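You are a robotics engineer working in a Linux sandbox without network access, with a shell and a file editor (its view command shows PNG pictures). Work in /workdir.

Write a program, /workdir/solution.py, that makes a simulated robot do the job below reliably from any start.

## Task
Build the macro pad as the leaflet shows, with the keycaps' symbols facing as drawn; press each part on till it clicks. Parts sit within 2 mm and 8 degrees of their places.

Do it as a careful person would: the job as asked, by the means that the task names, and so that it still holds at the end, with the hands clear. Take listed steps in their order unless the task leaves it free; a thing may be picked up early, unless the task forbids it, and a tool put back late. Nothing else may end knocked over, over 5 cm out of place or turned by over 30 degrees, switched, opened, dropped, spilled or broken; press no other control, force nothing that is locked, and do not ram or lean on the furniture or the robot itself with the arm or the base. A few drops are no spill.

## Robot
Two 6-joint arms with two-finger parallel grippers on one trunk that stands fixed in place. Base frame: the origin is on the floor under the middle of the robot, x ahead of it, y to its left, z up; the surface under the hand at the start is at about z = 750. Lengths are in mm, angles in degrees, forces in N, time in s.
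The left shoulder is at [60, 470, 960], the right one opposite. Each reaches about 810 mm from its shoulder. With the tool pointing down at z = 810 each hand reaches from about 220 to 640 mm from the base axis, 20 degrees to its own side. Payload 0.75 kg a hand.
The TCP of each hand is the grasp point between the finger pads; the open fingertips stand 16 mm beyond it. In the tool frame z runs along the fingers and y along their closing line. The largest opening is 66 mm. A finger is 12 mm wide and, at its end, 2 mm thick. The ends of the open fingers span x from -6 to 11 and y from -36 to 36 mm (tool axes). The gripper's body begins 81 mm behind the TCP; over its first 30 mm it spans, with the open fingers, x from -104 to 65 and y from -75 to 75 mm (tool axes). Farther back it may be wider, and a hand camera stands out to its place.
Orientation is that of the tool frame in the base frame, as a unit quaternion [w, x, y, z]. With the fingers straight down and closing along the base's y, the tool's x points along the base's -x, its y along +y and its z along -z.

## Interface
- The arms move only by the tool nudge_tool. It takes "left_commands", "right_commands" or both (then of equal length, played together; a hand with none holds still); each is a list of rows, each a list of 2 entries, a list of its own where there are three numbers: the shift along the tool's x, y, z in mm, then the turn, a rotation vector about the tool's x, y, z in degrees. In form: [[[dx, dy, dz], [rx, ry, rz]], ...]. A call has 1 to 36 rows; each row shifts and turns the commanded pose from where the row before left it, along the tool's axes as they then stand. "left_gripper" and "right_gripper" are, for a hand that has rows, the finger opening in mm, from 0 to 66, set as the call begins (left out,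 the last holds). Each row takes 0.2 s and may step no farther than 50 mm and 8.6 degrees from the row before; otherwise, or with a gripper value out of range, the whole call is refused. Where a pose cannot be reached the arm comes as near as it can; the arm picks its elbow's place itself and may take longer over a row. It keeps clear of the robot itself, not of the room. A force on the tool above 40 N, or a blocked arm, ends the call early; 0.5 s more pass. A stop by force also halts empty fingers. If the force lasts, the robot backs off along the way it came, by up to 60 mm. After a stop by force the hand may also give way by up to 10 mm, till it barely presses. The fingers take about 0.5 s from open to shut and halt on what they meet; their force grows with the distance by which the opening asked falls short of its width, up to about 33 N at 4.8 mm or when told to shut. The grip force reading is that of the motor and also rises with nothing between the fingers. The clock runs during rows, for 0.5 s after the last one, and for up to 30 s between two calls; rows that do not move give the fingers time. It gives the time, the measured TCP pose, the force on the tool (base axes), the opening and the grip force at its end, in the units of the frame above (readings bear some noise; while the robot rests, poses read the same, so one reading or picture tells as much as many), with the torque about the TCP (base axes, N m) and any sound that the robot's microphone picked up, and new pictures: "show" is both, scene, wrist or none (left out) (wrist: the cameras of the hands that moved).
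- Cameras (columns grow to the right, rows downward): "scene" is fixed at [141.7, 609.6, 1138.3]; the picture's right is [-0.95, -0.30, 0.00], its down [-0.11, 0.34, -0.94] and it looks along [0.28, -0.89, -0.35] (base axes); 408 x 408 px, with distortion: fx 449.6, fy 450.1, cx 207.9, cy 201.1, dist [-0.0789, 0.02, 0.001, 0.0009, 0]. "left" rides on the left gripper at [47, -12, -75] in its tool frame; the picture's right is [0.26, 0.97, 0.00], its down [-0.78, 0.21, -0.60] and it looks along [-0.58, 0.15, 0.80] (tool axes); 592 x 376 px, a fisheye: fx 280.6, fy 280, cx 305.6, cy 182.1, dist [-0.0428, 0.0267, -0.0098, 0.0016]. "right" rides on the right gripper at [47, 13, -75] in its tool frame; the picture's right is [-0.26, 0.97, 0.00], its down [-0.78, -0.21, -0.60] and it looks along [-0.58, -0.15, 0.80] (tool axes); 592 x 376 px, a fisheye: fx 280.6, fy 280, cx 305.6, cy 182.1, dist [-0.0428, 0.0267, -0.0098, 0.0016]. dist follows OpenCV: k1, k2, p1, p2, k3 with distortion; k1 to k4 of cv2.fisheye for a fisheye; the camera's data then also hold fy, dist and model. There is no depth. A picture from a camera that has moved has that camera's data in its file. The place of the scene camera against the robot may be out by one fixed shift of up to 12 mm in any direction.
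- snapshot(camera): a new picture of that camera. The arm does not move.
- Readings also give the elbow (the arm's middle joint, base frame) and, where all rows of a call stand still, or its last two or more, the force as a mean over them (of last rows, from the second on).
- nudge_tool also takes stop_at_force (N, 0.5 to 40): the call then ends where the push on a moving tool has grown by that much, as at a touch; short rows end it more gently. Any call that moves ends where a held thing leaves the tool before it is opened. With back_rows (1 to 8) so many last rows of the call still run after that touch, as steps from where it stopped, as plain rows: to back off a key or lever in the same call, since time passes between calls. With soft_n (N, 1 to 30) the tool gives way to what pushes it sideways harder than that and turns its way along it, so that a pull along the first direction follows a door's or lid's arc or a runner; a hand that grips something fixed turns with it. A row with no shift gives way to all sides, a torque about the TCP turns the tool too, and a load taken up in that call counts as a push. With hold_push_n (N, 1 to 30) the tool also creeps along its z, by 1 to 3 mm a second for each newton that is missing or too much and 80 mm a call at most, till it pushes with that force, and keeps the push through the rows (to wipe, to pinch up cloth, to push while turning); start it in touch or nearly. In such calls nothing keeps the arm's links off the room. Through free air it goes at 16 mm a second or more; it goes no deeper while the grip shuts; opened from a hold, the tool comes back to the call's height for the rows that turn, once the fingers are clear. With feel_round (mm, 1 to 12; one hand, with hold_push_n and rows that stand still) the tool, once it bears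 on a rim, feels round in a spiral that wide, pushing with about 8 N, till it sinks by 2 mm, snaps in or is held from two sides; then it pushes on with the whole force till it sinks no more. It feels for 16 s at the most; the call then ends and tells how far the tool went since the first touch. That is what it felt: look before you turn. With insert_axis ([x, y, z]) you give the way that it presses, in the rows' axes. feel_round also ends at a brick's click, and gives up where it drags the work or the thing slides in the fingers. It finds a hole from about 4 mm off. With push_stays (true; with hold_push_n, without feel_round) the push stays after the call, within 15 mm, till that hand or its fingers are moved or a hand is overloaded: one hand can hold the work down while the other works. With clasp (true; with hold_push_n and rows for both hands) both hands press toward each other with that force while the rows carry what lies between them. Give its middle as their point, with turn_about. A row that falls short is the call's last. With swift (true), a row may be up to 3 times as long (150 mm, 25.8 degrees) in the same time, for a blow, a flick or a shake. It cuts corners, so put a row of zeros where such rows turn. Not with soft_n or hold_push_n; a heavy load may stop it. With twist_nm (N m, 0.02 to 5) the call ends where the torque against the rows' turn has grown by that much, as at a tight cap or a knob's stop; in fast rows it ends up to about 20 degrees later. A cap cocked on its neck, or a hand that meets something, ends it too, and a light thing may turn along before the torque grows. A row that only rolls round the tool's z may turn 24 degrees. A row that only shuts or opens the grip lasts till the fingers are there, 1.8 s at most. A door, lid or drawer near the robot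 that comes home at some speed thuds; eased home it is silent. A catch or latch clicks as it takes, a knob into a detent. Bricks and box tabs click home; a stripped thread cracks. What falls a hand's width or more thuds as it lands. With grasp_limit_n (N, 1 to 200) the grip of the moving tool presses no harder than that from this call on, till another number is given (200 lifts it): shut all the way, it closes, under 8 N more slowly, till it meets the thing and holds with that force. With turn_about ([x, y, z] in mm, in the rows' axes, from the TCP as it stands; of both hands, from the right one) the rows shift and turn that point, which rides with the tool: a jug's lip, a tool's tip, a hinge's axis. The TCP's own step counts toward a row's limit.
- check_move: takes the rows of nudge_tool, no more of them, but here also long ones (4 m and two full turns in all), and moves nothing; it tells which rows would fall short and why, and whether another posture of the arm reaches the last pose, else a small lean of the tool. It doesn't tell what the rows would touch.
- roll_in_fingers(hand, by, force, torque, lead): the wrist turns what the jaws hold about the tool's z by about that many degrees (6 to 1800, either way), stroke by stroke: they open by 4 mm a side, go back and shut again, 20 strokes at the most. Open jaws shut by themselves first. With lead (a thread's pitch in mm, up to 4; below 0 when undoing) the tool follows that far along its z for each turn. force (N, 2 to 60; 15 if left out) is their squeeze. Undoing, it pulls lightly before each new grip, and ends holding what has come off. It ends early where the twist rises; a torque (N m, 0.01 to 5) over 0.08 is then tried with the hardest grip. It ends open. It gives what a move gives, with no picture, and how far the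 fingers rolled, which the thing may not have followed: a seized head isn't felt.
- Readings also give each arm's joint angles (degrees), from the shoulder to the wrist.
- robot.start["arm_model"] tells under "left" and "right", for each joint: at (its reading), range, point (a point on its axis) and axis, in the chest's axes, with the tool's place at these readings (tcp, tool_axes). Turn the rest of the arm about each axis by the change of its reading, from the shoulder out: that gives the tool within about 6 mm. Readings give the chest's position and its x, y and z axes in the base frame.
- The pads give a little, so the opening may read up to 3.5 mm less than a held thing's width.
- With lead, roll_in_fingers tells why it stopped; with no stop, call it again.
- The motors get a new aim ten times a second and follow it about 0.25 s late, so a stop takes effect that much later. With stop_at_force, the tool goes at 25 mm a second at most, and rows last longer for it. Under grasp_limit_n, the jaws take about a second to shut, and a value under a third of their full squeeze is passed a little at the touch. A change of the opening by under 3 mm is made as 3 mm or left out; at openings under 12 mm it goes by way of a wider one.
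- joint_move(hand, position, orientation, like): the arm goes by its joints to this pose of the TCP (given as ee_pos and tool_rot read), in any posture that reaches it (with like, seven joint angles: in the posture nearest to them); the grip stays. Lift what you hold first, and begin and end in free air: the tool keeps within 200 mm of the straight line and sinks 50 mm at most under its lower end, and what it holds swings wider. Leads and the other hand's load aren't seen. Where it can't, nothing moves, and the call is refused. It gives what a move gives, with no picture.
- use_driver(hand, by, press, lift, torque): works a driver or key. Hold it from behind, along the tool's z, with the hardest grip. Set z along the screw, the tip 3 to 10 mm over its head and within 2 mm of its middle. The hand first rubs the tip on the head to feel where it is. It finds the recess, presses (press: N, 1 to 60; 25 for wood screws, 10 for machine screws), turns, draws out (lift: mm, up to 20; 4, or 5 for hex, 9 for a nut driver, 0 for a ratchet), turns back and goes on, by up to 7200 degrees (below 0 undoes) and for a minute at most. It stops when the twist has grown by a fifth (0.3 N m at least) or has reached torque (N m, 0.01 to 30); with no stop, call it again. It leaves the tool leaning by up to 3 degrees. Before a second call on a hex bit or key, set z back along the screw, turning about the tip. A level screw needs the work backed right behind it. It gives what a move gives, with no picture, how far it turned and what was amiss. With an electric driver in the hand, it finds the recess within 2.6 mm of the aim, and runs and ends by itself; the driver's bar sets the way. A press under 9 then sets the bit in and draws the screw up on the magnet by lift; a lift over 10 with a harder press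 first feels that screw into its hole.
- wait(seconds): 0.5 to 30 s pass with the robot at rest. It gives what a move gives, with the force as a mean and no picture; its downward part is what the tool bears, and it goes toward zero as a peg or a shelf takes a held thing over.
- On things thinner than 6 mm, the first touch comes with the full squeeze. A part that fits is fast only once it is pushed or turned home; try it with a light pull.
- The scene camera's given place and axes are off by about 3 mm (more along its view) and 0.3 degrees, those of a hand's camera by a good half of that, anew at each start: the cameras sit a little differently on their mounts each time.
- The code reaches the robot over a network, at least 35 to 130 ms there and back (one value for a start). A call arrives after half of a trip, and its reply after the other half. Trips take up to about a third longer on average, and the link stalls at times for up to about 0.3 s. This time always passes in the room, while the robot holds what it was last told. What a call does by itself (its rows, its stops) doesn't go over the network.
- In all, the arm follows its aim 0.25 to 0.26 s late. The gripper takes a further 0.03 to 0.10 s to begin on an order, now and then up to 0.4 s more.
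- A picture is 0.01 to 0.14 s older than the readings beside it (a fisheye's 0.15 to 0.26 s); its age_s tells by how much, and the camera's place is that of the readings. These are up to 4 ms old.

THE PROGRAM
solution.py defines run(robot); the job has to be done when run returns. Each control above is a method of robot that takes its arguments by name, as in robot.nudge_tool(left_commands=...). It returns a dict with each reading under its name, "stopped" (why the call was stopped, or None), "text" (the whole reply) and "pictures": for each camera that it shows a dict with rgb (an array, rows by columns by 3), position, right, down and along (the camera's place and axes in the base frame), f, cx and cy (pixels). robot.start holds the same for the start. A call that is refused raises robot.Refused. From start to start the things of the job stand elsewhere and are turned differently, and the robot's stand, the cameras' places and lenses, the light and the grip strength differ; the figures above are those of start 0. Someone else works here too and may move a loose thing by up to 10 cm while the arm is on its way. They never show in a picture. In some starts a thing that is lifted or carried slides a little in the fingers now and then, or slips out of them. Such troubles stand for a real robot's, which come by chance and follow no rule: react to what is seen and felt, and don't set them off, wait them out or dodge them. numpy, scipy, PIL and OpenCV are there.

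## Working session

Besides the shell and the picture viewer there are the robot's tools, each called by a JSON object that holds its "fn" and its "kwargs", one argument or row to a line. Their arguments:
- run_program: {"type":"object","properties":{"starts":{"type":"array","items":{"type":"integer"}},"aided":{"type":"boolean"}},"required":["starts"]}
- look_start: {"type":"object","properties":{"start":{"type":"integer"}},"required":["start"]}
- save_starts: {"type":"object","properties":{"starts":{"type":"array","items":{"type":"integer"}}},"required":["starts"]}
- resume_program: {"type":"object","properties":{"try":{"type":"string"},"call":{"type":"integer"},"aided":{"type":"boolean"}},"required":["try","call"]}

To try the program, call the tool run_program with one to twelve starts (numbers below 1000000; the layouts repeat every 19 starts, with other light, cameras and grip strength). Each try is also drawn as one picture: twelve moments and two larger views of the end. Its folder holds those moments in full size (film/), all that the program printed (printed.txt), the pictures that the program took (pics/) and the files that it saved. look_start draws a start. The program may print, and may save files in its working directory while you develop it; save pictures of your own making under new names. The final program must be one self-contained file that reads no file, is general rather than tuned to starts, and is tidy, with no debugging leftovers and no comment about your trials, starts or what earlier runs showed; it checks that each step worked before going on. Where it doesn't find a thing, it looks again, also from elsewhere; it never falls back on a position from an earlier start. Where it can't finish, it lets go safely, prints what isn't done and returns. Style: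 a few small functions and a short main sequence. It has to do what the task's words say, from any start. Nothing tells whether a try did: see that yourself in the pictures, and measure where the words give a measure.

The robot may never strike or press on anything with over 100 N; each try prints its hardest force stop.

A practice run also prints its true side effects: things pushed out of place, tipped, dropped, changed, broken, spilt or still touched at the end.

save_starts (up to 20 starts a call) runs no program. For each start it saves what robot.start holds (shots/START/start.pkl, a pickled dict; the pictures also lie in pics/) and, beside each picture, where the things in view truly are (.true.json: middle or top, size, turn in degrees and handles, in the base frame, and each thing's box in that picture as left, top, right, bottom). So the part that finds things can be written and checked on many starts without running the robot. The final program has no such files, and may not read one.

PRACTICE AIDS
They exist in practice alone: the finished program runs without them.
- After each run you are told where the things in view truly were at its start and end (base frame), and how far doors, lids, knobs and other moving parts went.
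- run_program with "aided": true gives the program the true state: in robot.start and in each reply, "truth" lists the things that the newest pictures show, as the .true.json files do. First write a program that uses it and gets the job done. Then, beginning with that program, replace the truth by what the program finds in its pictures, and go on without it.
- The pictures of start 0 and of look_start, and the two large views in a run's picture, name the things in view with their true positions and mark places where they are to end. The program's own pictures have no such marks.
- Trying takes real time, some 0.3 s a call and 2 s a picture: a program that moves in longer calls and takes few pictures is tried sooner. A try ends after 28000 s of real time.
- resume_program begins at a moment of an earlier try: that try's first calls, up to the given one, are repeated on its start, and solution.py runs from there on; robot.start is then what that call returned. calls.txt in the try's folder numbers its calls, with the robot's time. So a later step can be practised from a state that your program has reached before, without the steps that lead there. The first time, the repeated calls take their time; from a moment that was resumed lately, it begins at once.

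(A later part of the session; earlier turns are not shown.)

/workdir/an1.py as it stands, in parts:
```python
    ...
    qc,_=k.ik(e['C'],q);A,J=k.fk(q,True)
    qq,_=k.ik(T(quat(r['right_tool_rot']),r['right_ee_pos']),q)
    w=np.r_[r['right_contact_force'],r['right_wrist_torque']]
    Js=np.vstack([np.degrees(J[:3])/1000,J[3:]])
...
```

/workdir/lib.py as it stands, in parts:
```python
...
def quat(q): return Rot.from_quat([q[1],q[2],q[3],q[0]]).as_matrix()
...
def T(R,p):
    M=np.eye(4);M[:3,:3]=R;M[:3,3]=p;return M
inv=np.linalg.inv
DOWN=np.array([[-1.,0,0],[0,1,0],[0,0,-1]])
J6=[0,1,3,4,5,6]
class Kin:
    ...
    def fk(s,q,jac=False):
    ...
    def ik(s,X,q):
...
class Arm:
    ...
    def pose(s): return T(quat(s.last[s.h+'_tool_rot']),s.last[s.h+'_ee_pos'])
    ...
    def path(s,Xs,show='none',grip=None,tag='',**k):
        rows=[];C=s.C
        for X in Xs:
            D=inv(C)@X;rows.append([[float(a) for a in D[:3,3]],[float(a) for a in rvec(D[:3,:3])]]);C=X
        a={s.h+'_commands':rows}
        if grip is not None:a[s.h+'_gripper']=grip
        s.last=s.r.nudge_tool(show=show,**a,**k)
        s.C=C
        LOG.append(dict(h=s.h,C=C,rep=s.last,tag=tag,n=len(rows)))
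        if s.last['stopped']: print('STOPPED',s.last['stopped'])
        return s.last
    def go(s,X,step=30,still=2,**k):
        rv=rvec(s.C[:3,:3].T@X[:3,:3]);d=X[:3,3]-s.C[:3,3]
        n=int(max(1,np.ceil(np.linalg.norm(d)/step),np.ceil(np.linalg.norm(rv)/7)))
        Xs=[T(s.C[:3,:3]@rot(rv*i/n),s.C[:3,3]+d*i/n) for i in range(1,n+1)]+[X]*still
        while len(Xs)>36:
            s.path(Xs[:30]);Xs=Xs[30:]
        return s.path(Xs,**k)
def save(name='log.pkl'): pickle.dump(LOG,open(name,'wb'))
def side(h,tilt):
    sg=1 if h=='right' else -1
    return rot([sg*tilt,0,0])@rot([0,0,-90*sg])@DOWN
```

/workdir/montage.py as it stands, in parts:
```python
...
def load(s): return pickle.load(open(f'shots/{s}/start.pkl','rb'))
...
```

View /workdir/v/a.png

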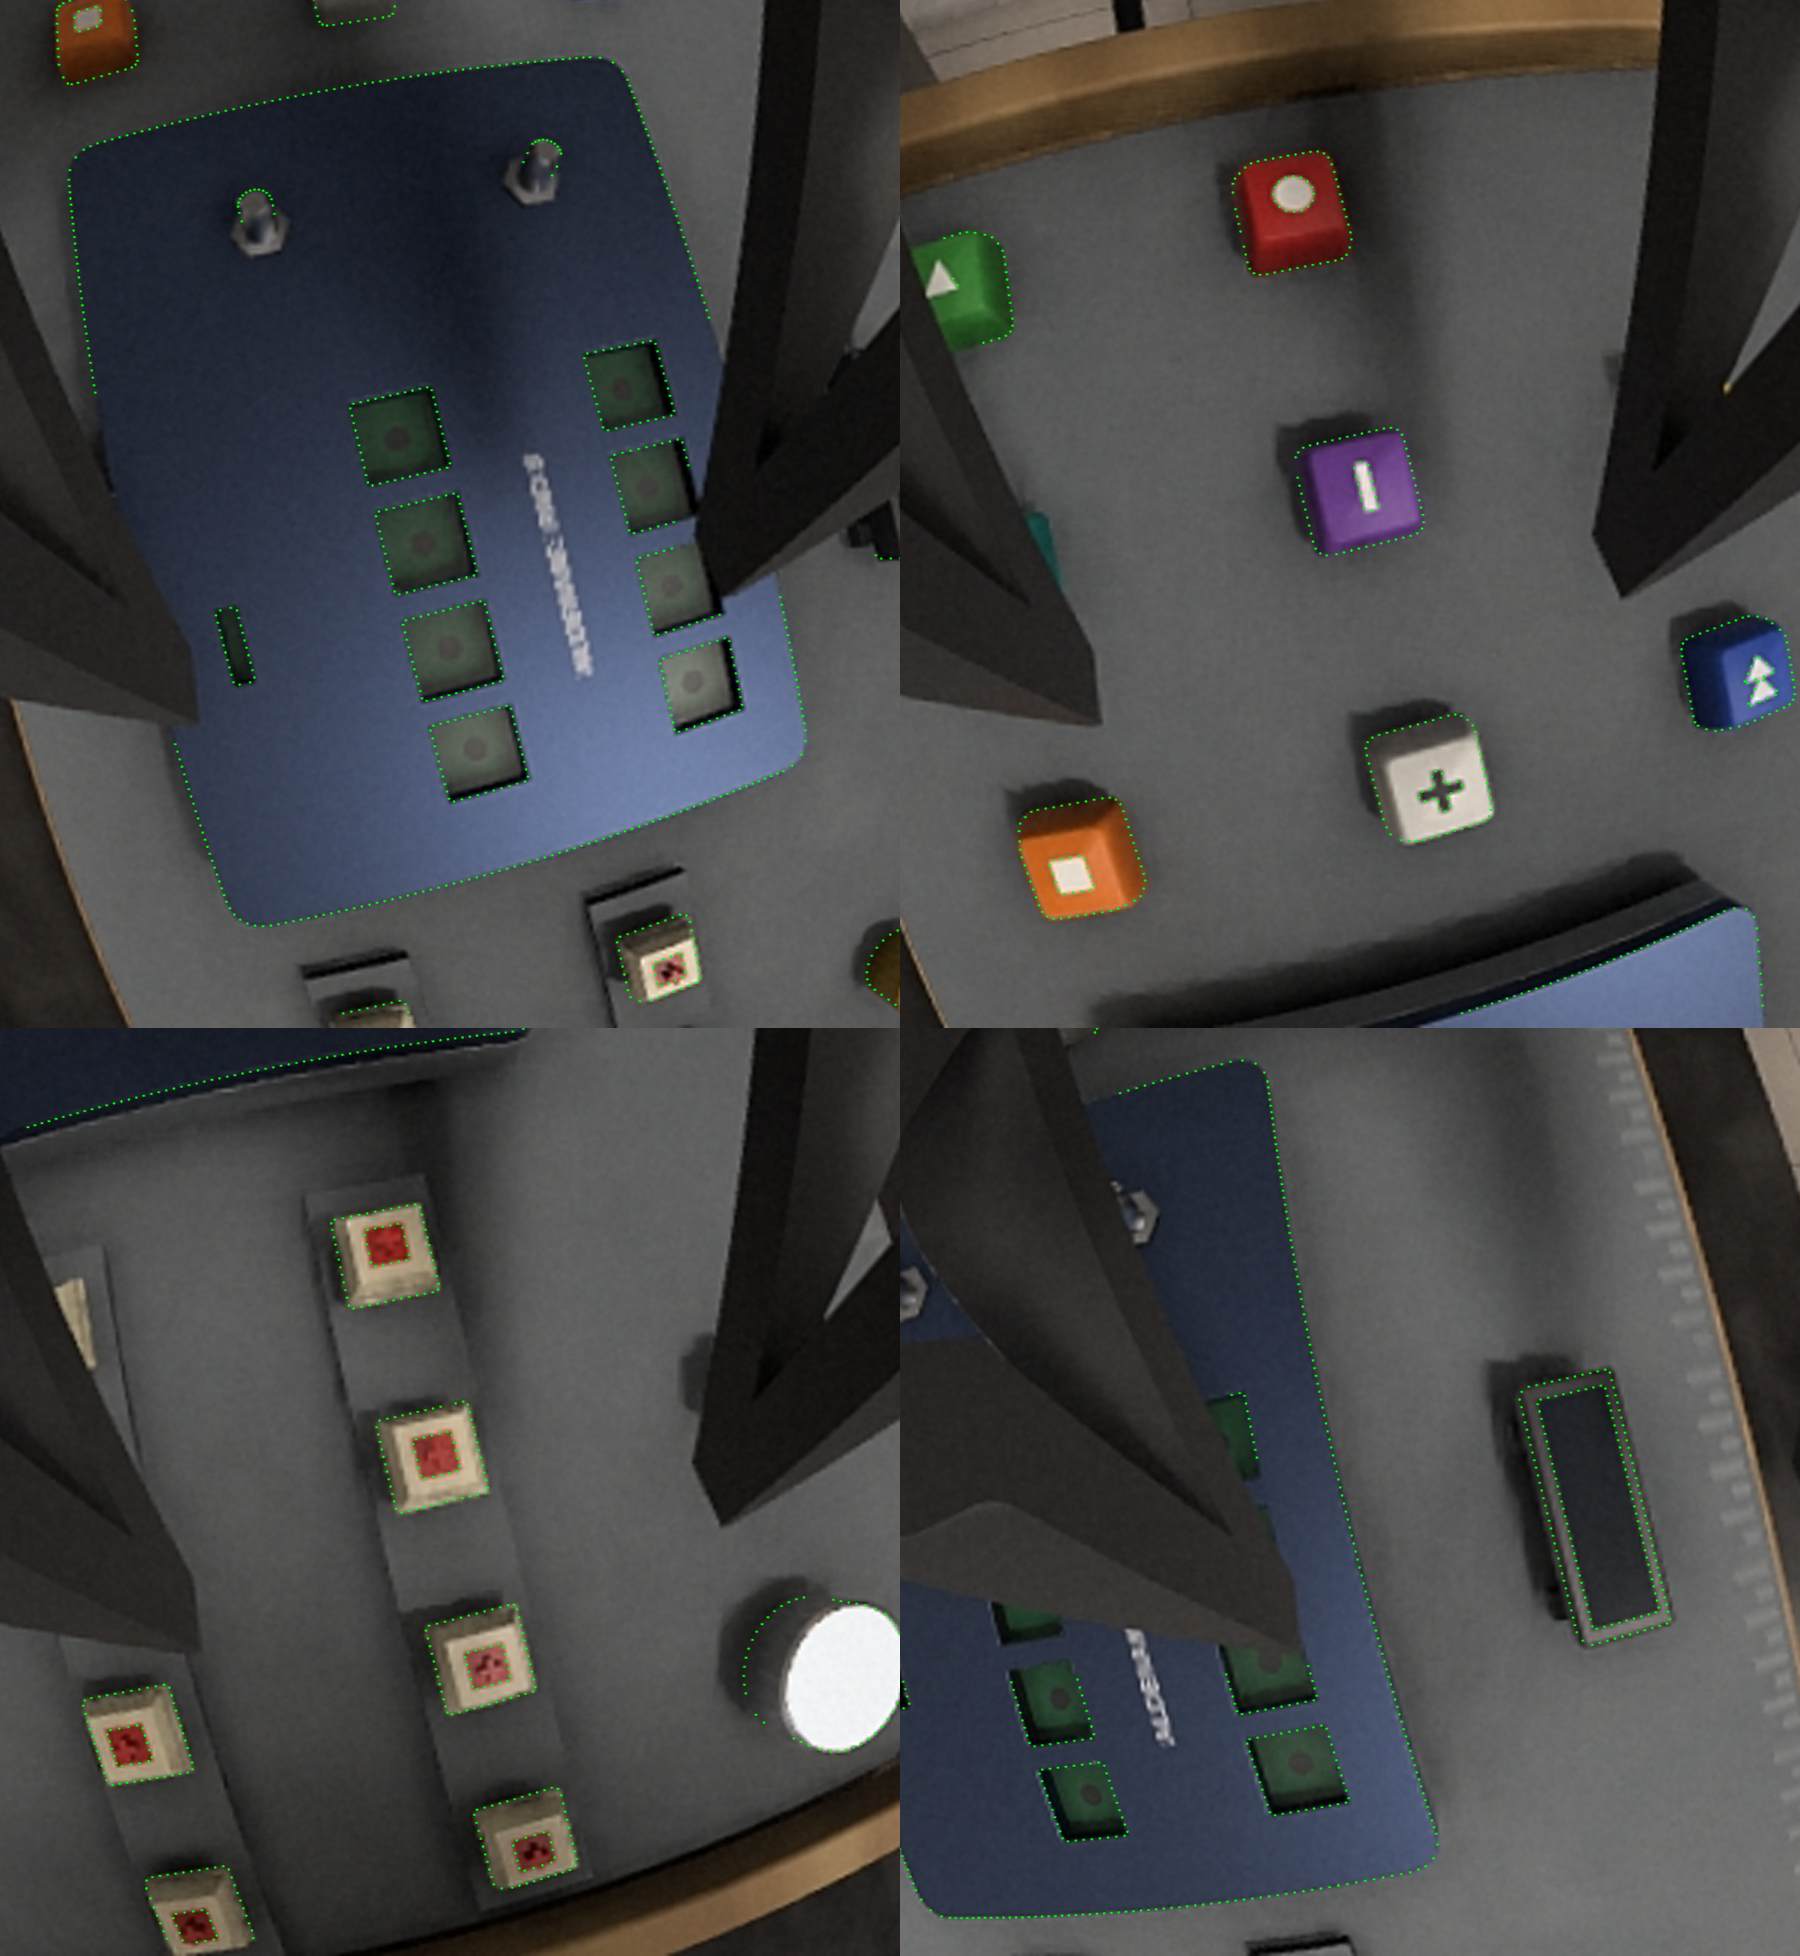

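```bash
cd /workdir; cat > solution.py <<'E'
import sys,os
sys.path.insert(0,'/workdir')
from lib import *
def run(robot):
    r=Arm(robot,'right');l=Arm(robot,'left')
    l.go(T(DOWN,[300,250,970]))
    S=side('right',30)
    r.go(T(S,[400,-80,880]),grip=0)
    r.go(T(S,[300,-150,810]))
    q0,ok=r.k.ik(r.C,r.q())
    def rep(t): print(t,r.k.ik(r.C,r.q())[0]-r.q(),r.last['right_ee_pos'],r.last.get('right_mean force',r.last['right_contact_force']),r.last['right_wrist_torque'],r.last['clock'])
    for n in [1,1,1,1,2,2,2,2,5,5,5,5]:
        r.path([r.C]*n);rep(f'still{n}')
    for k in range(5):
        r.go(T(S,[300,-150,810]+np.random.normal(0,10,3)))
        r.path([r.k.fk(q0+a*np.array([.4,1,.8,.5,.8,.5])) for a in (1.5,-1.5,1.2,-1.0,.8,-.6,.4,-.2,0,0)],tag='degauss');rep('degauss')
    r.go(T(S,[300,-150,775]));rep('near')
    r.go(T(S,[300,-150,760]),step=3);rep('touch')
    q=r.q();A,J=r.k.fk(q,True);Js=np.vstack([np.degrees(J[:3])/1000,J[3:]])
    K=np.array([80,80,80,40,20,20.])
    for F in [(0,0,-5),(0,0,-10),(0,0,-15),(0,0,-20),(0,0,-25),(5,0,-25),(-5,0,-25),(0,5,-25),(0,-5,-25),(0,0,-20),(0,0,-10),(0,0,0)]:
        r.go(r.k.fk(q+np.degrees(Js[:3].T@F/K)),step=5,still=3,tag='push');rep(F)
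    r.go(T(S,[300,-150,830]))
    r.go(T(S,[400,-100,850]),grip=66,show='wrist')
    r.go(T(S,[325,-150,820]),grip=0)
    r.go(T(S,[325,-150,775]));rep('beside')
    for x in (335,340,345,350,360):
        r.go(T(S,[x,-150,775]),step=3,still=3);rep(x)
    r.go(T(S,[325,-150,775]));r.go(T(S,[325,-150,830]))
    r.go(T(S,[400,-100,850]),grip=66,show='wrist')
    save()
E
```

```text
(no output)
```

{"fn": "run_program", "kwargs": {
  "starts": [0]
}}

```text
start 0: the program ran to its end; ended at 92 s after 51 calls; force stops 2, the hardest at 56 N; side effects: none; picture: runs/006_start0/film.png
truly, at the start (base frame, mm): key switch middle [435.0, 125.0, 768.0], turned -90.0 degrees; key switch middle [435.0, 90.0, 768.0], turned -90.0 degrees; key switch middle [435.0, 55.0, 768.0], turned -90.0 degrees; key switch middle [435.0, 20.0, 768.0], turned -90.0 degrees; key switch middle [375.0, 125.0, 768.0], turned -90.0 degrees; key switch middle [375.0, 90.0, 768.0], turned -90.0 degrees; key switch middle [375.0, 55.0, 768.0], turned -90.0 degrees; key switch middle [375.0, 20.0, 768.0], turned -90.0 degrees; red keycap middle [387.0, -301.0, 764.0], turned -90.0 degrees; orange keycap middle [447.0, -203.0, 764.0], turned -90.0 degrees; yellow keycap middle [327.0, -252.0, 764.0], turned -90.0 degrees; green keycap middle [447.0, -301.0, 764.0], turned -90.0 degrees; teal keycap middle [447.0, -252.0, 764.0], turned -90.0 degrees; blue keycap middle [327.0, -203.0, 764.0], turned -90.0 degrees; purple keycap middle [387.0, -252.0, 764.0], turned -90.0 degrees; white keycap middle [387.0, -203.0, 764.0], turned -90.0 degrees
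truly, at the end (base frame, mm): key switch middle [435.0, 126.0, 768.0], turned -90.0 degrees; key switch middle [435.0, 91.0, 768.0], turned -90.0 degrees; key switch middle [435.0, 56.0, 768.0], turned -90.0 degrees; key switch middle [435.0, 21.0, 768.0], turned -90.0 degrees; key switch middle [375.0, 126.0, 768.0], turned -90.0 degrees; key switch middle [375.0, 91.0, 768.0], turned -90.0 degrees; key switch middle [375.0, 56.0, 768.0], turned -90.0 degrees; key switch middle [375.0, 21.0, 768.0], turned -90.0 degrees; red keycap middle [387.0, -301.0, 764.0], turned -90.0 degrees; orange keycap middle [447.0, -203.0, 764.0], turned -90.0 degrees; yellow keycap middle [327.0, -252.0, 764.0], turned -90.0 degrees; green keycap middle [447.0, -301.0, 764.0], turned -90.0 degrees; teal keycap middle [447.0, -252.0, 764.0], turned -90.0 degrees; blue keycap middle [327.0, -203.0, 764.0], turned -90.0 degrees; purple keycap middle [387.0, -252.0, 764.0], turned -90.0 degrees; white keycap middle [387.0, -203.0, 764.0], turned -90.0 degrees
.65 -0.52] [302.2, -146.8, 771.0] [-10.04, -15.38, 26.72] [-0.18, 0.04, 0.08] 45.2
(0, 0, -5) [ 0.1   1.42  0.77 -0.46 -0.67  0.2 ] [302.1, -146.8, 771.1] [-3.41, -5.15, 18.81] [0.24, 0.23, 0.1] 46.9
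(0, 0, -10) [-0.    2.84  1.54 -0.12 -1.24 -0.7 ] [302.2, -147.0, 771.1] [-3.24, -3.4, 31.15] [0.4, 0.24, 0.09] 48.9
STOPPED stopped in row 3 (right hand): the force on the tool passed its limit at 56 N (the readings are from after the stop); the commanded pose is now the measured one
(0, 0, -15) [ 0.1   4.26  2.3  -0.88 -1.8  -0.3 ] [303.7, -147.4, 771.1] [-1.0, 0.1, 0.8] [-0.04, -0.14, -0.18] 50.1
(0, 0, -20) [ 0.1   5.69  2.97 -1.84 -2.27  0.1 ] [303.8, -147.4, 771.0] [0.13, -0.45, 14.52] [0.22, 0.21, 0.1] 52.2
(0, 0, -25) [ 0.1   7.11  3.74 -1.6  -2.84 -0.4 ] [303.9, -147.6, 771.0] [-0.51, 0.06, 27.99] [0.45, 0.24, 0.05] 54.2
STOPPED stopped in row 4 (right hand): the force on the tool passed its limit at 49 N (the readings are from after the stop); the commanded pose is now the measured one
(5, 0, -25) [-1.26  6.71  2.49 -2.14 -5.08  0.5 ] [304.0, -146.6, 771.2] [-0.2, 1.0, -1.1] [-0.02, -0.04, 0.08] 55.6
(-5, 0, -25) [ 1.26  7.81  3.59 -1.95 -4.3   0.5 ] [284.7, -148.2, 771.2] [9.62, 0.5, 8.47] [-0.06, -0.28, -0.15] 58.6
(0, 5, -25) [-1.23  6.85  1.89 -1.57 -4.8   0.1 ] [278.2, -137.8, 772.4] [-1.92, -3.2, 1.06] [0.1, 0.19, 0.22] 61.0
(0, -5, -25) [-2.57  7.86  3.79 -2.42 -5.98  0.3 ] [282.9, -141.9, 771.1] [2.58, 8.51, 11.51] [0.32, 0.23, 0.26] 63.5
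(0, 0, -20) [-1.2   5.99  2.07 -2.04 -4.87  0.7 ] [284.4, -142.4, 772.4] [-1.11, -0.19, -3.4] [-0.15, -0.23, -0.04] 65.9
(0, 0, -10) [-0.9   5.74  2.14 -2.22 -4.74  0.6 ] [296.7, -127.2, 798.2] [0.31, 1.03, -4.76] [-0.11, -0.19, 0.01] 68.6
(0, 0, 0) [-0.5  5.6  1.9 -2.4 -5.   0.9] [307.5, -115.2, 826.1] [-0.24, 0.54, -5.64] [-0.03, -0.15, -0.21] 71.2
beside [-0.29  6.34  2.88 -4.52 -5.29  2.51] [336.5, -114.3, 841.8] [1.59, 0.53, 2.77] [0.0, 0.18, 0.23] 77.8
335 [-0.73  6.47  2.09 -4.97 -4.86  2.62] [341.5, -115.7, 840.1] [-6.14, -4.07, 1.94] [-0.03, -0.15, -0.2] 79.8
340 [-0.84  6.59  1.97 -5.09 -4.88  2.69] [346.3, -115.5, 841.0] [-6.28, -4.28, 1.82] [-0.06, -0.18, -0.23] 81.5
345 [-0.83  6.52  1.95 -5.39 -4.8   2.85] [351.0, -115.5, 840.7] [-6.33, -3.89, 1.71] [-0.08, -0.18, -0.21] 83.1
350 [-0.81  6.45  2.01 -5.56 -4.82  3.  ] [356.1, -115.4, 841.3] [-6.25, -4.1, 1.7] [-0.04, -0.14, -0.21] 84.8
360 [-0.84  6.34  2.11 -5.82 -4.83  2.94] [366.4, -114.6, 842.2] [-5.68, -3.57, 1.8] [-0.03, -0.13, -0.2] 86.8
```

```bash
cd /workdir; head -22 runs/006_start0/printed.txt; python3 -c "
import pickle
L=pickle.load(open('runs/006_start0/log.pkl','rb'))
for e in L:
    if e['rep']['stopped']: print(e['rep']['text']); break
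"
```

```text
still1 [-0.08 -0.7   0.62  0.69 -0.37 -0.72] [300.0, -148.7, 807.3] [6.22, 4.73, -4.26] [0.01, 0.19, 0.18] 8.9
still1 [-0.08 -0.7   0.62  0.69 -0.37 -0.72] [299.9, -148.8, 807.3] [6.12, 5.05, -4.4] [-0.04, 0.18, 0.16] 9.8
still1 [-0.08 -0.7   0.52  0.69 -0.37 -0.72] [299.8, -148.8, 807.4] [5.63, 4.49, -4.29] [-0.03, 0.17, 0.16] 10.6
still1 [-0.08 -0.7   0.52  0.59 -0.37 -0.72] [299.8, -148.9, 807.4] [5.17, 4.39, -4.25] [-0.04, 0.16, 0.15] 11.5
still2 [-0.08 -0.6   0.52  0.59 -0.37 -0.72] [299.7, -148.9, 807.5] [5.1, 3.94, -4.2] [0.02, 0.18, 0.12] 12.5
still2 [-0.08 -0.6   0.52  0.59 -0.37 -0.72] [299.7, -149.0, 807.5] [5.21, 4.03, -3.89] [0.01, 0.13, 0.15] 13.6
still2 [-0.08 -0.6   0.42  0.59 -0.37 -0.72] [299.7, -149.0, 807.6] [4.86, 3.65, -4.0] [-0.03, 0.14, 0.13] 14.6
still2 [-0.08 -0.6   0.42  0.59 -0.37 -0.72] [299.6, -149.1, 807.7] [4.07, 3.37, -3.88] [-0.01, 0.15, 0.1] 15.7
still5 [-0.08 -0.5   0.42  0.59 -0.27 -0.72] [299.6, -149.1, 807.8] [4.1, 3.31, -3.53] [-0.02, 0.12, 0.11] 17.3
still5 [-0.08 -0.5   0.42  0.59 -0.27 -0.72] [299.6, -149.2, 807.9] [3.57, 3.18, -3.69] [0.0, 0.08, 0.12] 18.9
still5 [-0.08 -0.5   0.42  0.59 -0.27 -0.72] [299.5, -149.2, 808.0] [3.44, 2.78, -3.31] [0.0, 0.07, 0.11] 20.6
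still5 [-0.08 -0.5   0.42  0.59 -0.27 -0.72] [299.5, -149.2, 808.1] [3.34, 2.47, -3.06] [0.0, 0.07, 0.12] 22.2
degauss [-0.18 -0.3   0.12  0.09  0.03 -0.42] [299.3, -149.4, 808.8] [1.1, 1.2, -3.9] [-0.03, -0.08, -0.09] 26.2
degauss [ 0.02 -0.    0.22  0.19  0.03 -0.32] [300.9, -149.3, 810.6] [-1.2, -2.8, 1.5] [-0.02, -0.03, 0.0] 30.1
degauss [ 0.12 -0.2   0.12 -0.11 -0.27  0.18] [299.3, -149.9, 809.3] [0.9, 1.0, -1.1] [0.02, 0.12, 0.16] 34.0
degauss [-0.28 -0.3   0.42  0.39 -0.07 -0.82] [299.5, -147.6, 809.5] [1.2, 1.7, -3.1] [0.05, 0.11, 0.0] 37.9
degauss [ 0.02 -0.    0.02 -0.11 -0.07  0.38] [300.0, -150.0, 810.1] [-1.0, -2.2, 1.9] [0.01, 0.22, 0.21] 41.8
near [ 0.02  0.39  0.16  0.42 -0.31 -0.66] [300.7, -148.9, 777.9] [-2.78, -3.11, 3.67] [0.07, 0.14, 0.17] 43.2
touch [ 0.12  1.61 -0.04  0.4  -0.65 -0.52] [302.2, -146.8, 771.0] [-10.04, -15.38, 26.72] [-0.18, 0.04, 0.08] 45.2
(0, 0, -5) [ 0.1   1.42  0.77 -0.46 -0.67  0.2 ] [302.1, -146.8, 771.1] [-3.41, -5.15, 18.81] [0.24, 0.23, 0.1] 46.9
(0, 0, -10) [-0.    2.84  1.54 -0.12 -1.24 -0.7 ] [302.2, -147.0, 771.1] [-3.24, -3.4, 31.15] [0.4, 0.24, 0.09] 48.9
STOPPED stopped in row 3 (right hand): the force on the tool passed its limit at 56 N (the readings are from after the stop); the commanded pose is now the measured one
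clock: 50.1
left_ee_pos: [299.4, 250.0, 969.9]
left_tool_rot: [0.0, 0.0, 1.0, -0.001]
left_contact_force: [2.6, -3.0, 1.3]
left_wrist_torque: [0.14, 0.14, -0.03]
left_opening: 65.9
left_finger_force: 0.0
left_joint angles: [42.5, -3.7, 0.0, 111.9, 0.1, 71.8, 42.5]
left_elbow: [88.9, 443.0, 1263.1]
right_ee_pos: [303.7, -147.4, 771.1]
right_tool_rot: [-0.187, 0.683, 0.679, 0.193]
right_contact_force: [-1.0, 0.1, 0.8]
right_wrist_torque: [-0.04, -0.14, -0.18]
right_opening: 0.0
right_finger_force: 0.0
right_joint angles: [42.3, 25.4, 0.0, 126.0, 75.7, 22.8, 62.5]
right_elbow: [195.1, -347.0, 1205.1]
right joints allow a turn about the tool's z of: [110.0, -230.0]
chest position: [-0.1, 0.1, 960.0]
chest axes: [[1.0, 0.0, 0.0], [0.0, 1.0, 0.0], [0.0, 0.0, 1.0]]
stops so far: 1, the hardest at 56 N
stopped in row 3 (right hand): the force on the tool passed its limit at 56 N (the readings are from after the stop); the commanded pose is now the measured one
```

```bash
cd /workdir; cat > an2.py <<'E'
from lib import *
L=pickle.load(open('runs/006_start0/log.pkl','rb'));st=pickle.load(open('shots/0/start.pkl','rb'))
k=Kin(st,'right');Ccur=None;Cprev=None
for e in L[2:42]:
    r=e['rep'];q=np.array(r['right_joint angles'])[J6]
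    X=T(quat(r['right_tool_rot']),r['right_ee_pos'])
    Ccur=e['C'] if Ccur is None else Ccur@inv(Cprev)@e['C']
    Cprev=e['C']
    if r['stopped']: Ccur=X
    qc,_=k.ik(Ccur,q);A,J=k.fk(q,True)
    qq,_=k.ik(X,q)
    w=np.r_[r.get('right_mean force',r['right_contact_force']),r['right_wrist_torque']]
    Js=np.vstack([np.degrees(J[:3])/1000,J[3:]])
    print(e['tag'][:4].ljust(4),'err',qc-q,'tau',-Js.T@w,'F',w[:3],X[:3,3])
E
python3 an2.py
```

```text
     err [-0.08 -0.7   0.62  0.69 -0.37 -0.72] tau [ 0.57 -0.81  1.94 -0.16  0.87  0.08] F [ 5.99  4.82 -4.68] [ 300.  -148.6  807.3]
     err [-0.08 -0.7   0.62  0.69 -0.37 -0.72] tau [ 0.68 -0.63  2.09 -0.18  0.93  0.06] F [ 6.22  4.73 -4.26] [ 300.  -148.7  807.3]
     err [-0.08 -0.7   0.62  0.69 -0.37 -0.72] tau [ 0.59 -0.69  2.09 -0.19  0.93  0.05] F [ 6.12  5.05 -4.4 ] [ 299.9 -148.8  807.3]
     err [-0.08 -0.7   0.52  0.69 -0.37 -0.72] tau [ 0.57 -0.73  1.82 -0.15  0.86  0.06] F [ 5.63  4.49 -4.29] [ 299.8 -148.8  807.4]
     err [-0.08 -0.7   0.52  0.59 -0.37 -0.72] tau [ 0.46 -0.78  1.66 -0.14  0.78  0.05] F [ 5.17  4.39 -4.25] [ 299.8 -148.9  807.4]
     err [-0.08 -0.6   0.52  0.59 -0.37 -0.72] tau [ 0.57 -0.8   1.55 -0.16  0.77  0.02] F [ 5.1   3.94 -4.2 ] [ 299.7 -148.9  807.5]
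     err [-0.08 -0.6   0.52  0.59 -0.37 -0.72] tau [ 0.56 -0.62  1.71 -0.13  0.81  0.07] F [ 5.21  4.03 -3.89] [ 299.7 -149.   807.5]
     err [-0.08 -0.6   0.42  0.59 -0.37 -0.72] tau [ 0.56 -0.77  1.44 -0.1   0.76  0.04] F [ 4.86  3.65 -4.  ] [ 299.7 -149.   807.6]
     err [-0.08 -0.6   0.42  0.59 -0.37 -0.72] tau [ 0.4  -0.84  1.15 -0.11  0.61  0.01] F [ 4.07  3.37 -3.88] [ 299.6 -149.1  807.7]
     err [-0.08 -0.5   0.42  0.59 -0.27 -0.72] tau [ 0.41 -0.69  1.24 -0.1   0.63  0.04] F [ 4.1   3.31 -3.53] [ 299.6 -149.1  807.8]
     err [-0.08 -0.5   0.42  0.59 -0.27 -0.72] tau [ 0.26 -0.78  1.05 -0.06  0.56  0.06] F [ 3.57  3.18 -3.69] [ 299.6 -149.2  807.9]
     err [-0.08 -0.5   0.42  0.59 -0.27 -0.72] tau [ 0.33 -0.68  0.99 -0.05  0.55  0.06] F [ 3.44  2.78 -3.31] [ 299.5 -149.2  808. ]
     err [-0.08 -0.5   0.42  0.59 -0.27 -0.72] tau [ 0.36 -0.63  0.93 -0.03  0.53  0.07] F [ 3.34  2.47 -3.06] [ 299.5 -149.2  808.1]
     err [ 0.03  0.56 -0.2   0.52 -0.44 -0.49] tau [-0.31 -0.1  -2.03  0.22 -1.   -0.04] F [-3.94 -4.49  2.34] [ 302.2 -141.8  808.8]
dega err [-0.18 -0.3   0.12  0.09  0.03 -0.42] tau [ 0.16 -1.25 -0.23  0.03  0.36 -0.04] F [ 1.1  1.2 -3.9] [ 299.3 -149.4  808.8]
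     err [ 0.1  -0.67  0.45  0.19 -0.2  -0.31] tau [ 0.63 -0.76  1.91 -0.21  0.79  0.02] F [ 5.83  4.56 -4.7 ] [ 283.3 -161.   802. ]
dega err [ 0.02 -0.    0.22  0.19  0.03 -0.32] tau [ 0.29  0.19 -0.78  0.18 -0.16  0.01] F [-1.2 -2.8  1.5] [ 300.9 -149.3  810.6]
     err [-0.04 -0.6   0.68  0.41 -0.28 -0.6 ] tau [ 0.71 -0.77  1.51 -0.16  0.78 -0.01] F [ 5.2   3.68 -4.02] [ 296.3 -146.9  810.2]
dega err [ 0.12 -0.2   0.12 -0.11 -0.27  0.18] tau [-0.11 -0.31  0.22  0.03 -0.02  0.08] F [ 0.9  1.  -1.1] [ 299.3 -149.9  809.3]
     err [-0.19 -0.41 -0.35 -0.53  0.09  0.53] tau [-0.33 -1.45 -1.71  0.22 -0.13 -0.04] F [-2.61 -1.16 -3.12] [ 311.5 -159.1  811.8]
dega err [-0.28 -0.3   0.42  0.39 -0.07 -0.82] tau [-0.02 -0.96  0.05 -0.07  0.14 -0.05] F [ 1.2  1.7 -3.1] [ 299.5 -147.6  809.5]
     err [-0.17  0.68 -0.47  0.22 -0.15 -0.48] tau [-0.24 -0.01 -1.84  0.18 -0.92 -0.04] F [-3.57 -4.37  2.35] [ 302.  -131.9  805.9]
dega err [ 0.02 -0.    0.02 -0.11 -0.07  0.38] tau [-0.    0.26 -0.62  0.17 -0.46  0.07] F [-1.  -2.2  1.9] [ 300.  -150.   810.1]
     err [ 0.02  0.39  0.16  0.42 -0.31 -0.66] tau [-0.32  0.64 -1.05  0.22 -0.67  0.08] F [-2.78 -3.11  3.67] [ 300.7 -148.9  777.9]
     err [ 0.12  1.61 -0.04  0.4  -0.65 -0.52] tau [ 0.4   7.1  -2.14  0.42 -1.79  0.05] F [-10.04 -15.38  26.72] [ 302.2 -146.8  771. ]
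push err [ 0.1   1.42  0.77 -0.46 -0.67  0.2 ] tau [ 0.05  6.33  1.43 -0.33 -1.41 -0.04] F [-3.41 -5.15 18.81] [ 302.1 -146.8  771.1]
push err [-0.    2.84  1.54 -0.12 -1.24 -0.7 ] tau [-0.31 11.56  4.73 -0.94 -2.14 -0.05] F [-3.24 -3.4  31.15] [ 302.2 -147.   771.1]
push err [-0.11  0.04 -0.06 -0.22  0.15  0.15] tau [-0.17  0.27 -0.04 -0.1  -0.01 -0.08] F [-1.   0.1  0.8] [ 303.7 -147.4  771.1]
push err [-0.05  1.41  0.6  -1.31 -0.29  0.69] tau [ 0.05  5.73  3.03 -0.55 -0.93 -0.03] F [ 0.13 -0.45 14.52] [ 303.8 -147.4  771. ]
push err [ 0.02  2.78  1.36 -1.21 -0.83  0.33] tau [-0.23 11.18  5.99 -1.17 -1.79 -0.09] F [-0.51  0.06 27.99] [ 303.9 -147.6  771. ]
push err [ 0.03  0.03 -0.04  0.06 -0.03  0.02] tau [-0.39 -0.32  0.01  0.08 -0.07  0.09] F [-0.2  1.  -1.1] [ 304.  -146.6  771.2]
push err [ 2.56  0.83  1.13 -0.27  0.54  0.14] tau [ 3.13  4.82  5.11 -0.8   1.46  0.02] F [9.62 0.5  8.47] [ 284.7 -148.2  771.2]
push err [-0.05 -0.02 -0.6   0.27  0.04 -0.25] tau [-0.16 -0.33 -1.41  0.34 -0.47  0.09] F [-1.92 -3.2   1.06] [ 278.2 -137.8  772.4]
push err [-1.15  1.07  1.28 -0.39 -0.91 -0.2 ] tau [-1.31  6.    5.83 -1.02 -1.22  0.11] F [ 2.58  8.51 11.51] [ 282.9 -141.9  771.1]
push err [-0.04 -0.78 -0.43  0.02  0.07  0.21] tau [-0.28 -1.43 -1.05  0.28  0.27  0.08] F [-1.11 -0.19 -3.4 ] [ 284.4 -142.4  772.4]
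push err [-0.02 -0.89 -0.37  0.08  0.2  -0.02] tau [-0.15 -1.73 -0.68  0.26  0.42  0.12] F [ 0.31  1.03 -4.76] [ 296.7 -127.2  798.2]
push err [ 0.09 -0.91 -0.59  0.13 -0.06  0.16] tau [-0.01 -2.27 -1.33  0.18  0.46 -0.07] F [-0.24  0.54 -5.64] [ 307.5 -115.2  826.1]
     err [-0.15 -0.67 -0.78 -0.64  0.43  0.51] tau [-0.08 -1.91 -1.26  0.17  0.23 -0.08] F [-0.26  0.88 -5.03] [ 303.  -126.   883.9]
     err [ 0.08  0.16 -0.36  0.04 -0.28 -0.07] tau [-0.88 -0.22 -2.36  0.25 -1.23 -0.07] F [-7.   -4.83 -0.22] [402.3 -76.5 924.2]
     err [ 0.52 -0.85  0.35  0.55 -0.5  -0.38] tau [ 0.9  -0.82  2.1  -0.25  1.12  0.06] F [ 7.41  5.23 -3.23] [ 334.  -123.5  878.7]
```

```bash
cd /workdir; python3 - <<'E'
s=open('lib.py').read()
s=s.replace("        if s.last['stopped']: print('STOPPED',s.last['stopped'])","        if s.last['stopped']:\n            print('STOPPED',s.last['stopped']);s.C=s.pose()")
open('lib.py','w').write(s)
E
cat > solution.py <<'E'
import sys,os
sys.path.insert(0,'/workdir')
from lib import *
def run(robot):
    r=Arm(robot,'right');l=Arm(robot,'left')
    l.go(T(DOWN,[300,250,970]))
    S=side('right',30)
    r.go(T(S,[400,-80,880]),grip=0)
    r.go(T(S,[400,-80,840]))
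    def rep(t):
        q=r.k.ik(r.pose(),r.q())[0]
        print(t,r.k.ik(r.C,r.q())[0]-r.q(),r.pose()[:3,3]-r.C[:3,3],r.last.get('right_mean force',r.last['right_contact_force']),r.last['right_wrist_torque'],r.last['clock'])
    def sh(d): X=r.C.copy();X[:3,3]+=d;return X
    for d in [.01]*5+[.1]*6+[.3]*6+[1]*8:
        r.path([sh([0,0,-d])]);rep(f'one {d}')
    for d in [.25]*6:
        r.path([sh([0,0,-d*i]) for i in range(1,5)]);rep(f'four {d}')
    for d in [.3]*10:
        r.path([sh([d,0,0])]);rep(f'x {d}')
    for d in [.3]*10:
        r.path([sh([0,d,0])]);rep(f'y {d}')
    r.go(T(S,[400,-100,850]),grip=66,show='wrist')
    r.go(T(S,[325,-150,820]),grip=0)
    r.go(T(S,[325,-150,778]));rep('beside')
    for x in (333,337,341,345,350,355):
        r.go(T(S,[x,-150,778]),step=3,still=3);rep(x)
    r.go(T(S,[325,-150,778]));r.go(T(S,[325,-150,830]))
    r.go(T(S,[400,-100,850]),grip=66,show='wrist')
    save()
E
```

```text
(no output)
```

{"fn": "run_program", "kwargs": {
  "starts": [0],
  "aided": true
}}

```text
start 0: the program ran to its end; ended at 73 s after 66 calls; force stops 0; side effects: none; picture: runs/007_start0/film.png
truly, at the start (base frame, mm): key switch middle [435.0, 125.0, 768.0], turned -90.0 degrees; key switch middle [435.0, 90.0, 768.0], turned -90.0 degrees; key switch middle [435.0, 55.0, 768.0], turned -90.0 degrees; key switch middle [435.0, 20.0, 768.0], turned -90.0 degrees; key switch middle [375.0, 125.0, 768.0], turned -90.0 degrees; key switch middle [375.0, 90.0, 768.0], turned -90.0 degrees; key switch middle [375.0, 55.0, 768.0], turned -90.0 degrees; key switch middle [375.0, 20.0, 768.0], turned -90.0 degrees; red keycap middle [387.0, -301.0, 764.0], turned -90.0 degrees; orange keycap middle [447.0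, -203.0, 764.0], turned -90.0 degrees; yellow keycap middle [327.0, -252.0, 764.0], turned -90.0 degrees; green keycap middle [447.0, -301.0, 764.0], turned -90.0 degrees; teal keycap middle [447.0, -252.0, 764.0], turned -90.0 degrees; blue keycap middle [327.0, -203.0, 764.0], turned -90.0 degrees; purple keycap middle [387.0, -252.0, 764.0], turned -90.0 degrees; white keycap middle [387.0, -203.0, 764.0], turned -90.0 degrees
truly, at the end (base frame, mm): key switch middle [435.0, 126.0, 768.0], turned -90.0 degrees; key switch middle [435.0, 91.0, 768.0], turned -90.0 degrees; key switch middle [435.0, 56.0, 768.0], turned -90.0 degrees; key switch middle [435.0, 21.0, 768.0], turned -90.0 degrees; key switch middle [375.0, 126.0, 768.0], turned -90.0 degrees; key switch middle [375.0, 91.0, 768.0], turned -90.0 degrees; key switch middle [375.0, 56.0, 768.0], turned -90.0 degrees; key switch middle [375.0, 21.0, 768.0], turned -90.0 degrees; red keycap middle [387.0, -301.0, 764.0], turned -90.0 degrees; orange keycap middle [447.0, -203.0, 764.0], turned -90.0 degrees; yellow keycap middle [327.0, -252.0, 764.0], turned -90.0 degrees; green keycap middle [447.0, -301.0, 764.0], turned -90.0 degrees; teal keycap middle [447.0, -252.0, 764.0], turned -90.0 degrees; blue keycap middle [327.0, -203.0, 764.0], turned -90.0 degrees; purple keycap middle [387.0, -252.0, 764.0], turned -90.0 degrees; white keycap middle [387.0, -203.0, 764.0], turned -90.0 degrees
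.0, 0.01] 40.5
x 0.3 [-0.15  0.52 -0.08 -0.02  0.02 -0.16] [-1.1   1.6   3.55] [-3.5, -3.6, 2.5] [0.05, 0.01, 0.02] 41.4
x 0.3 [-0.18  0.45 -0.15 -0.04  0.05 -0.16] [-1.4   1.6   3.45] [-3.0, -4.0, 2.9] [0.01, 0.02, 0.0] 42.2
x 0.3 [-0.2   0.38 -0.21 -0.06  0.09 -0.15] [-1.5   1.5   2.85] [-6.3, -5.1, 2.2] [0.05, -0.11, -0.09] 43.1
x 0.3 [-0.23  0.42 -0.28 -0.08  0.12 -0.15] [-1.7   1.4   2.55] [-5.4, -4.4, 1.4] [0.01, -0.08, -0.03] 43.9
x 0.3 [-0.25  0.45 -0.34 -0.1   0.16 -0.14] [-1.9   1.5   2.55] [-5.2, -3.3, 2.4] [0.02, -0.09, -0.04] 44.7
x 0.3 [-0.28  0.49 -0.41 -0.12  0.2  -0.13] [-2.2   1.5   2.55] [-4.9, -3.4, 2.5] [0.01, -0.05, -0.04] 45.6
y 0.3 [-0.25  0.52 -0.36 -0.14  0.2  -0.08] [-2.1   1.3   2.55] [-5.0, -3.6, 1.7] [0.04, -0.03, -0.04] 46.4
y 0.3 [-0.22  0.54 -0.42 -0.17  0.21 -0.02] [-2.    1.    2.55] [-5.2, -2.9, 2.2] [0.02, -0.03, -0.03] 47.3
y 0.3 [-0.19  0.47 -0.47 -0.2   0.21  0.03] [-1.9   0.7   2.55] [-5.9, -5.7, 0.7] [0.11, -0.09, -0.14] 48.1
y 0.3 [-0.16  0.4  -0.32 -0.22  0.22  0.09] [-1.2   1.    2.15] [-7.8, -5.6, 1.5] [0.1, -0.15, -0.21] 49.0
y 0.3 [-0.13  0.43 -0.28 -0.25  0.23  0.14] [-1.1   0.8   2.15] [-6.5, -5.6, 2.2] [0.11, -0.14, -0.17] 49.8
y 0.3 [-0.1   0.36 -0.33 -0.17  0.13  0.2 ] [-1.    0.5   1.95] [-6.8, -5.4, 1.8] [0.07, -0.16, -0.06] 50.6
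y 0.3 [-0.07  0.29 -0.29 -0.2   0.14  0.15] [-1.    0.2   1.35] [-6.3, -5.2, 1.9] [0.13, -0.07, -0.11] 51.5
y 0.3 [-0.04  0.32 -0.34 -0.22  0.15  0.11] [-0.7   0.1   1.55] [-7.8, -6.0, 1.2] [0.1, -0.17, -0.15] 52.3
y 0.3 [-0.02  0.35 -0.3  -0.25  0.15  0.16] [-0.6  -0.1   1.65] [-7.5, -6.2, 1.8] [0.11, -0.18, -0.17] 53.2
y 0.3 [ 0.01  0.38 -0.36 -0.27  0.16  0.22] [-0.5  -0.3   1.65] [-6.3, -4.4, 2.4] [0.07, -0.16, -0.14] 54.0
beside [ 0.11  0.53  0.5   0.36 -0.48 -0.37] [3.  2.6 5.6] [1.61, 0.56, 3.03] [0.03, 0.2, 0.21] 58.8
333 [-0.33  0.5  -0.33  0.09 -0.12 -0.2 ] [-2.7  0.9  2.4] [-7.35, -5.61, 4.3] [-0.05, -0.19, -0.25] 60.6
337 [-0.54  0.64 -0.66  0.29 -0.44 -0.68] [-6.5  1.   2.3] [-12.91, -10.91, 10.22] [-0.06, -0.26, -0.31] 62.2
341 [-0.74  0.78 -0.89  0.6  -0.86 -0.97] [-10.3   1.1   2.3] [-15.92, -12.39, 11.35] [-0.08, -0.18, -0.28] 63.9
345 [-1.03  1.03 -1.23  0.63 -1.07 -0.97] [-14.    1.3   2.4] [-19.36, -15.92, 14.69] [-0.15, -0.2, -0.33] 65.5
350 [-1.21  0.87 -0.87  0.39 -0.78 -0.86] [-12.7   3.5   2.8] [-14.9, -9.94, 9.95] [-0.09, -0.2, -0.25] 67.2
355 [-1.48  1.02 -1.31  0.38 -1.18 -0.96] [-17.3   3.6   2.7] [-19.97, -14.35, 15.04] [-0.14, -0.17, -0.32] 68.8
```

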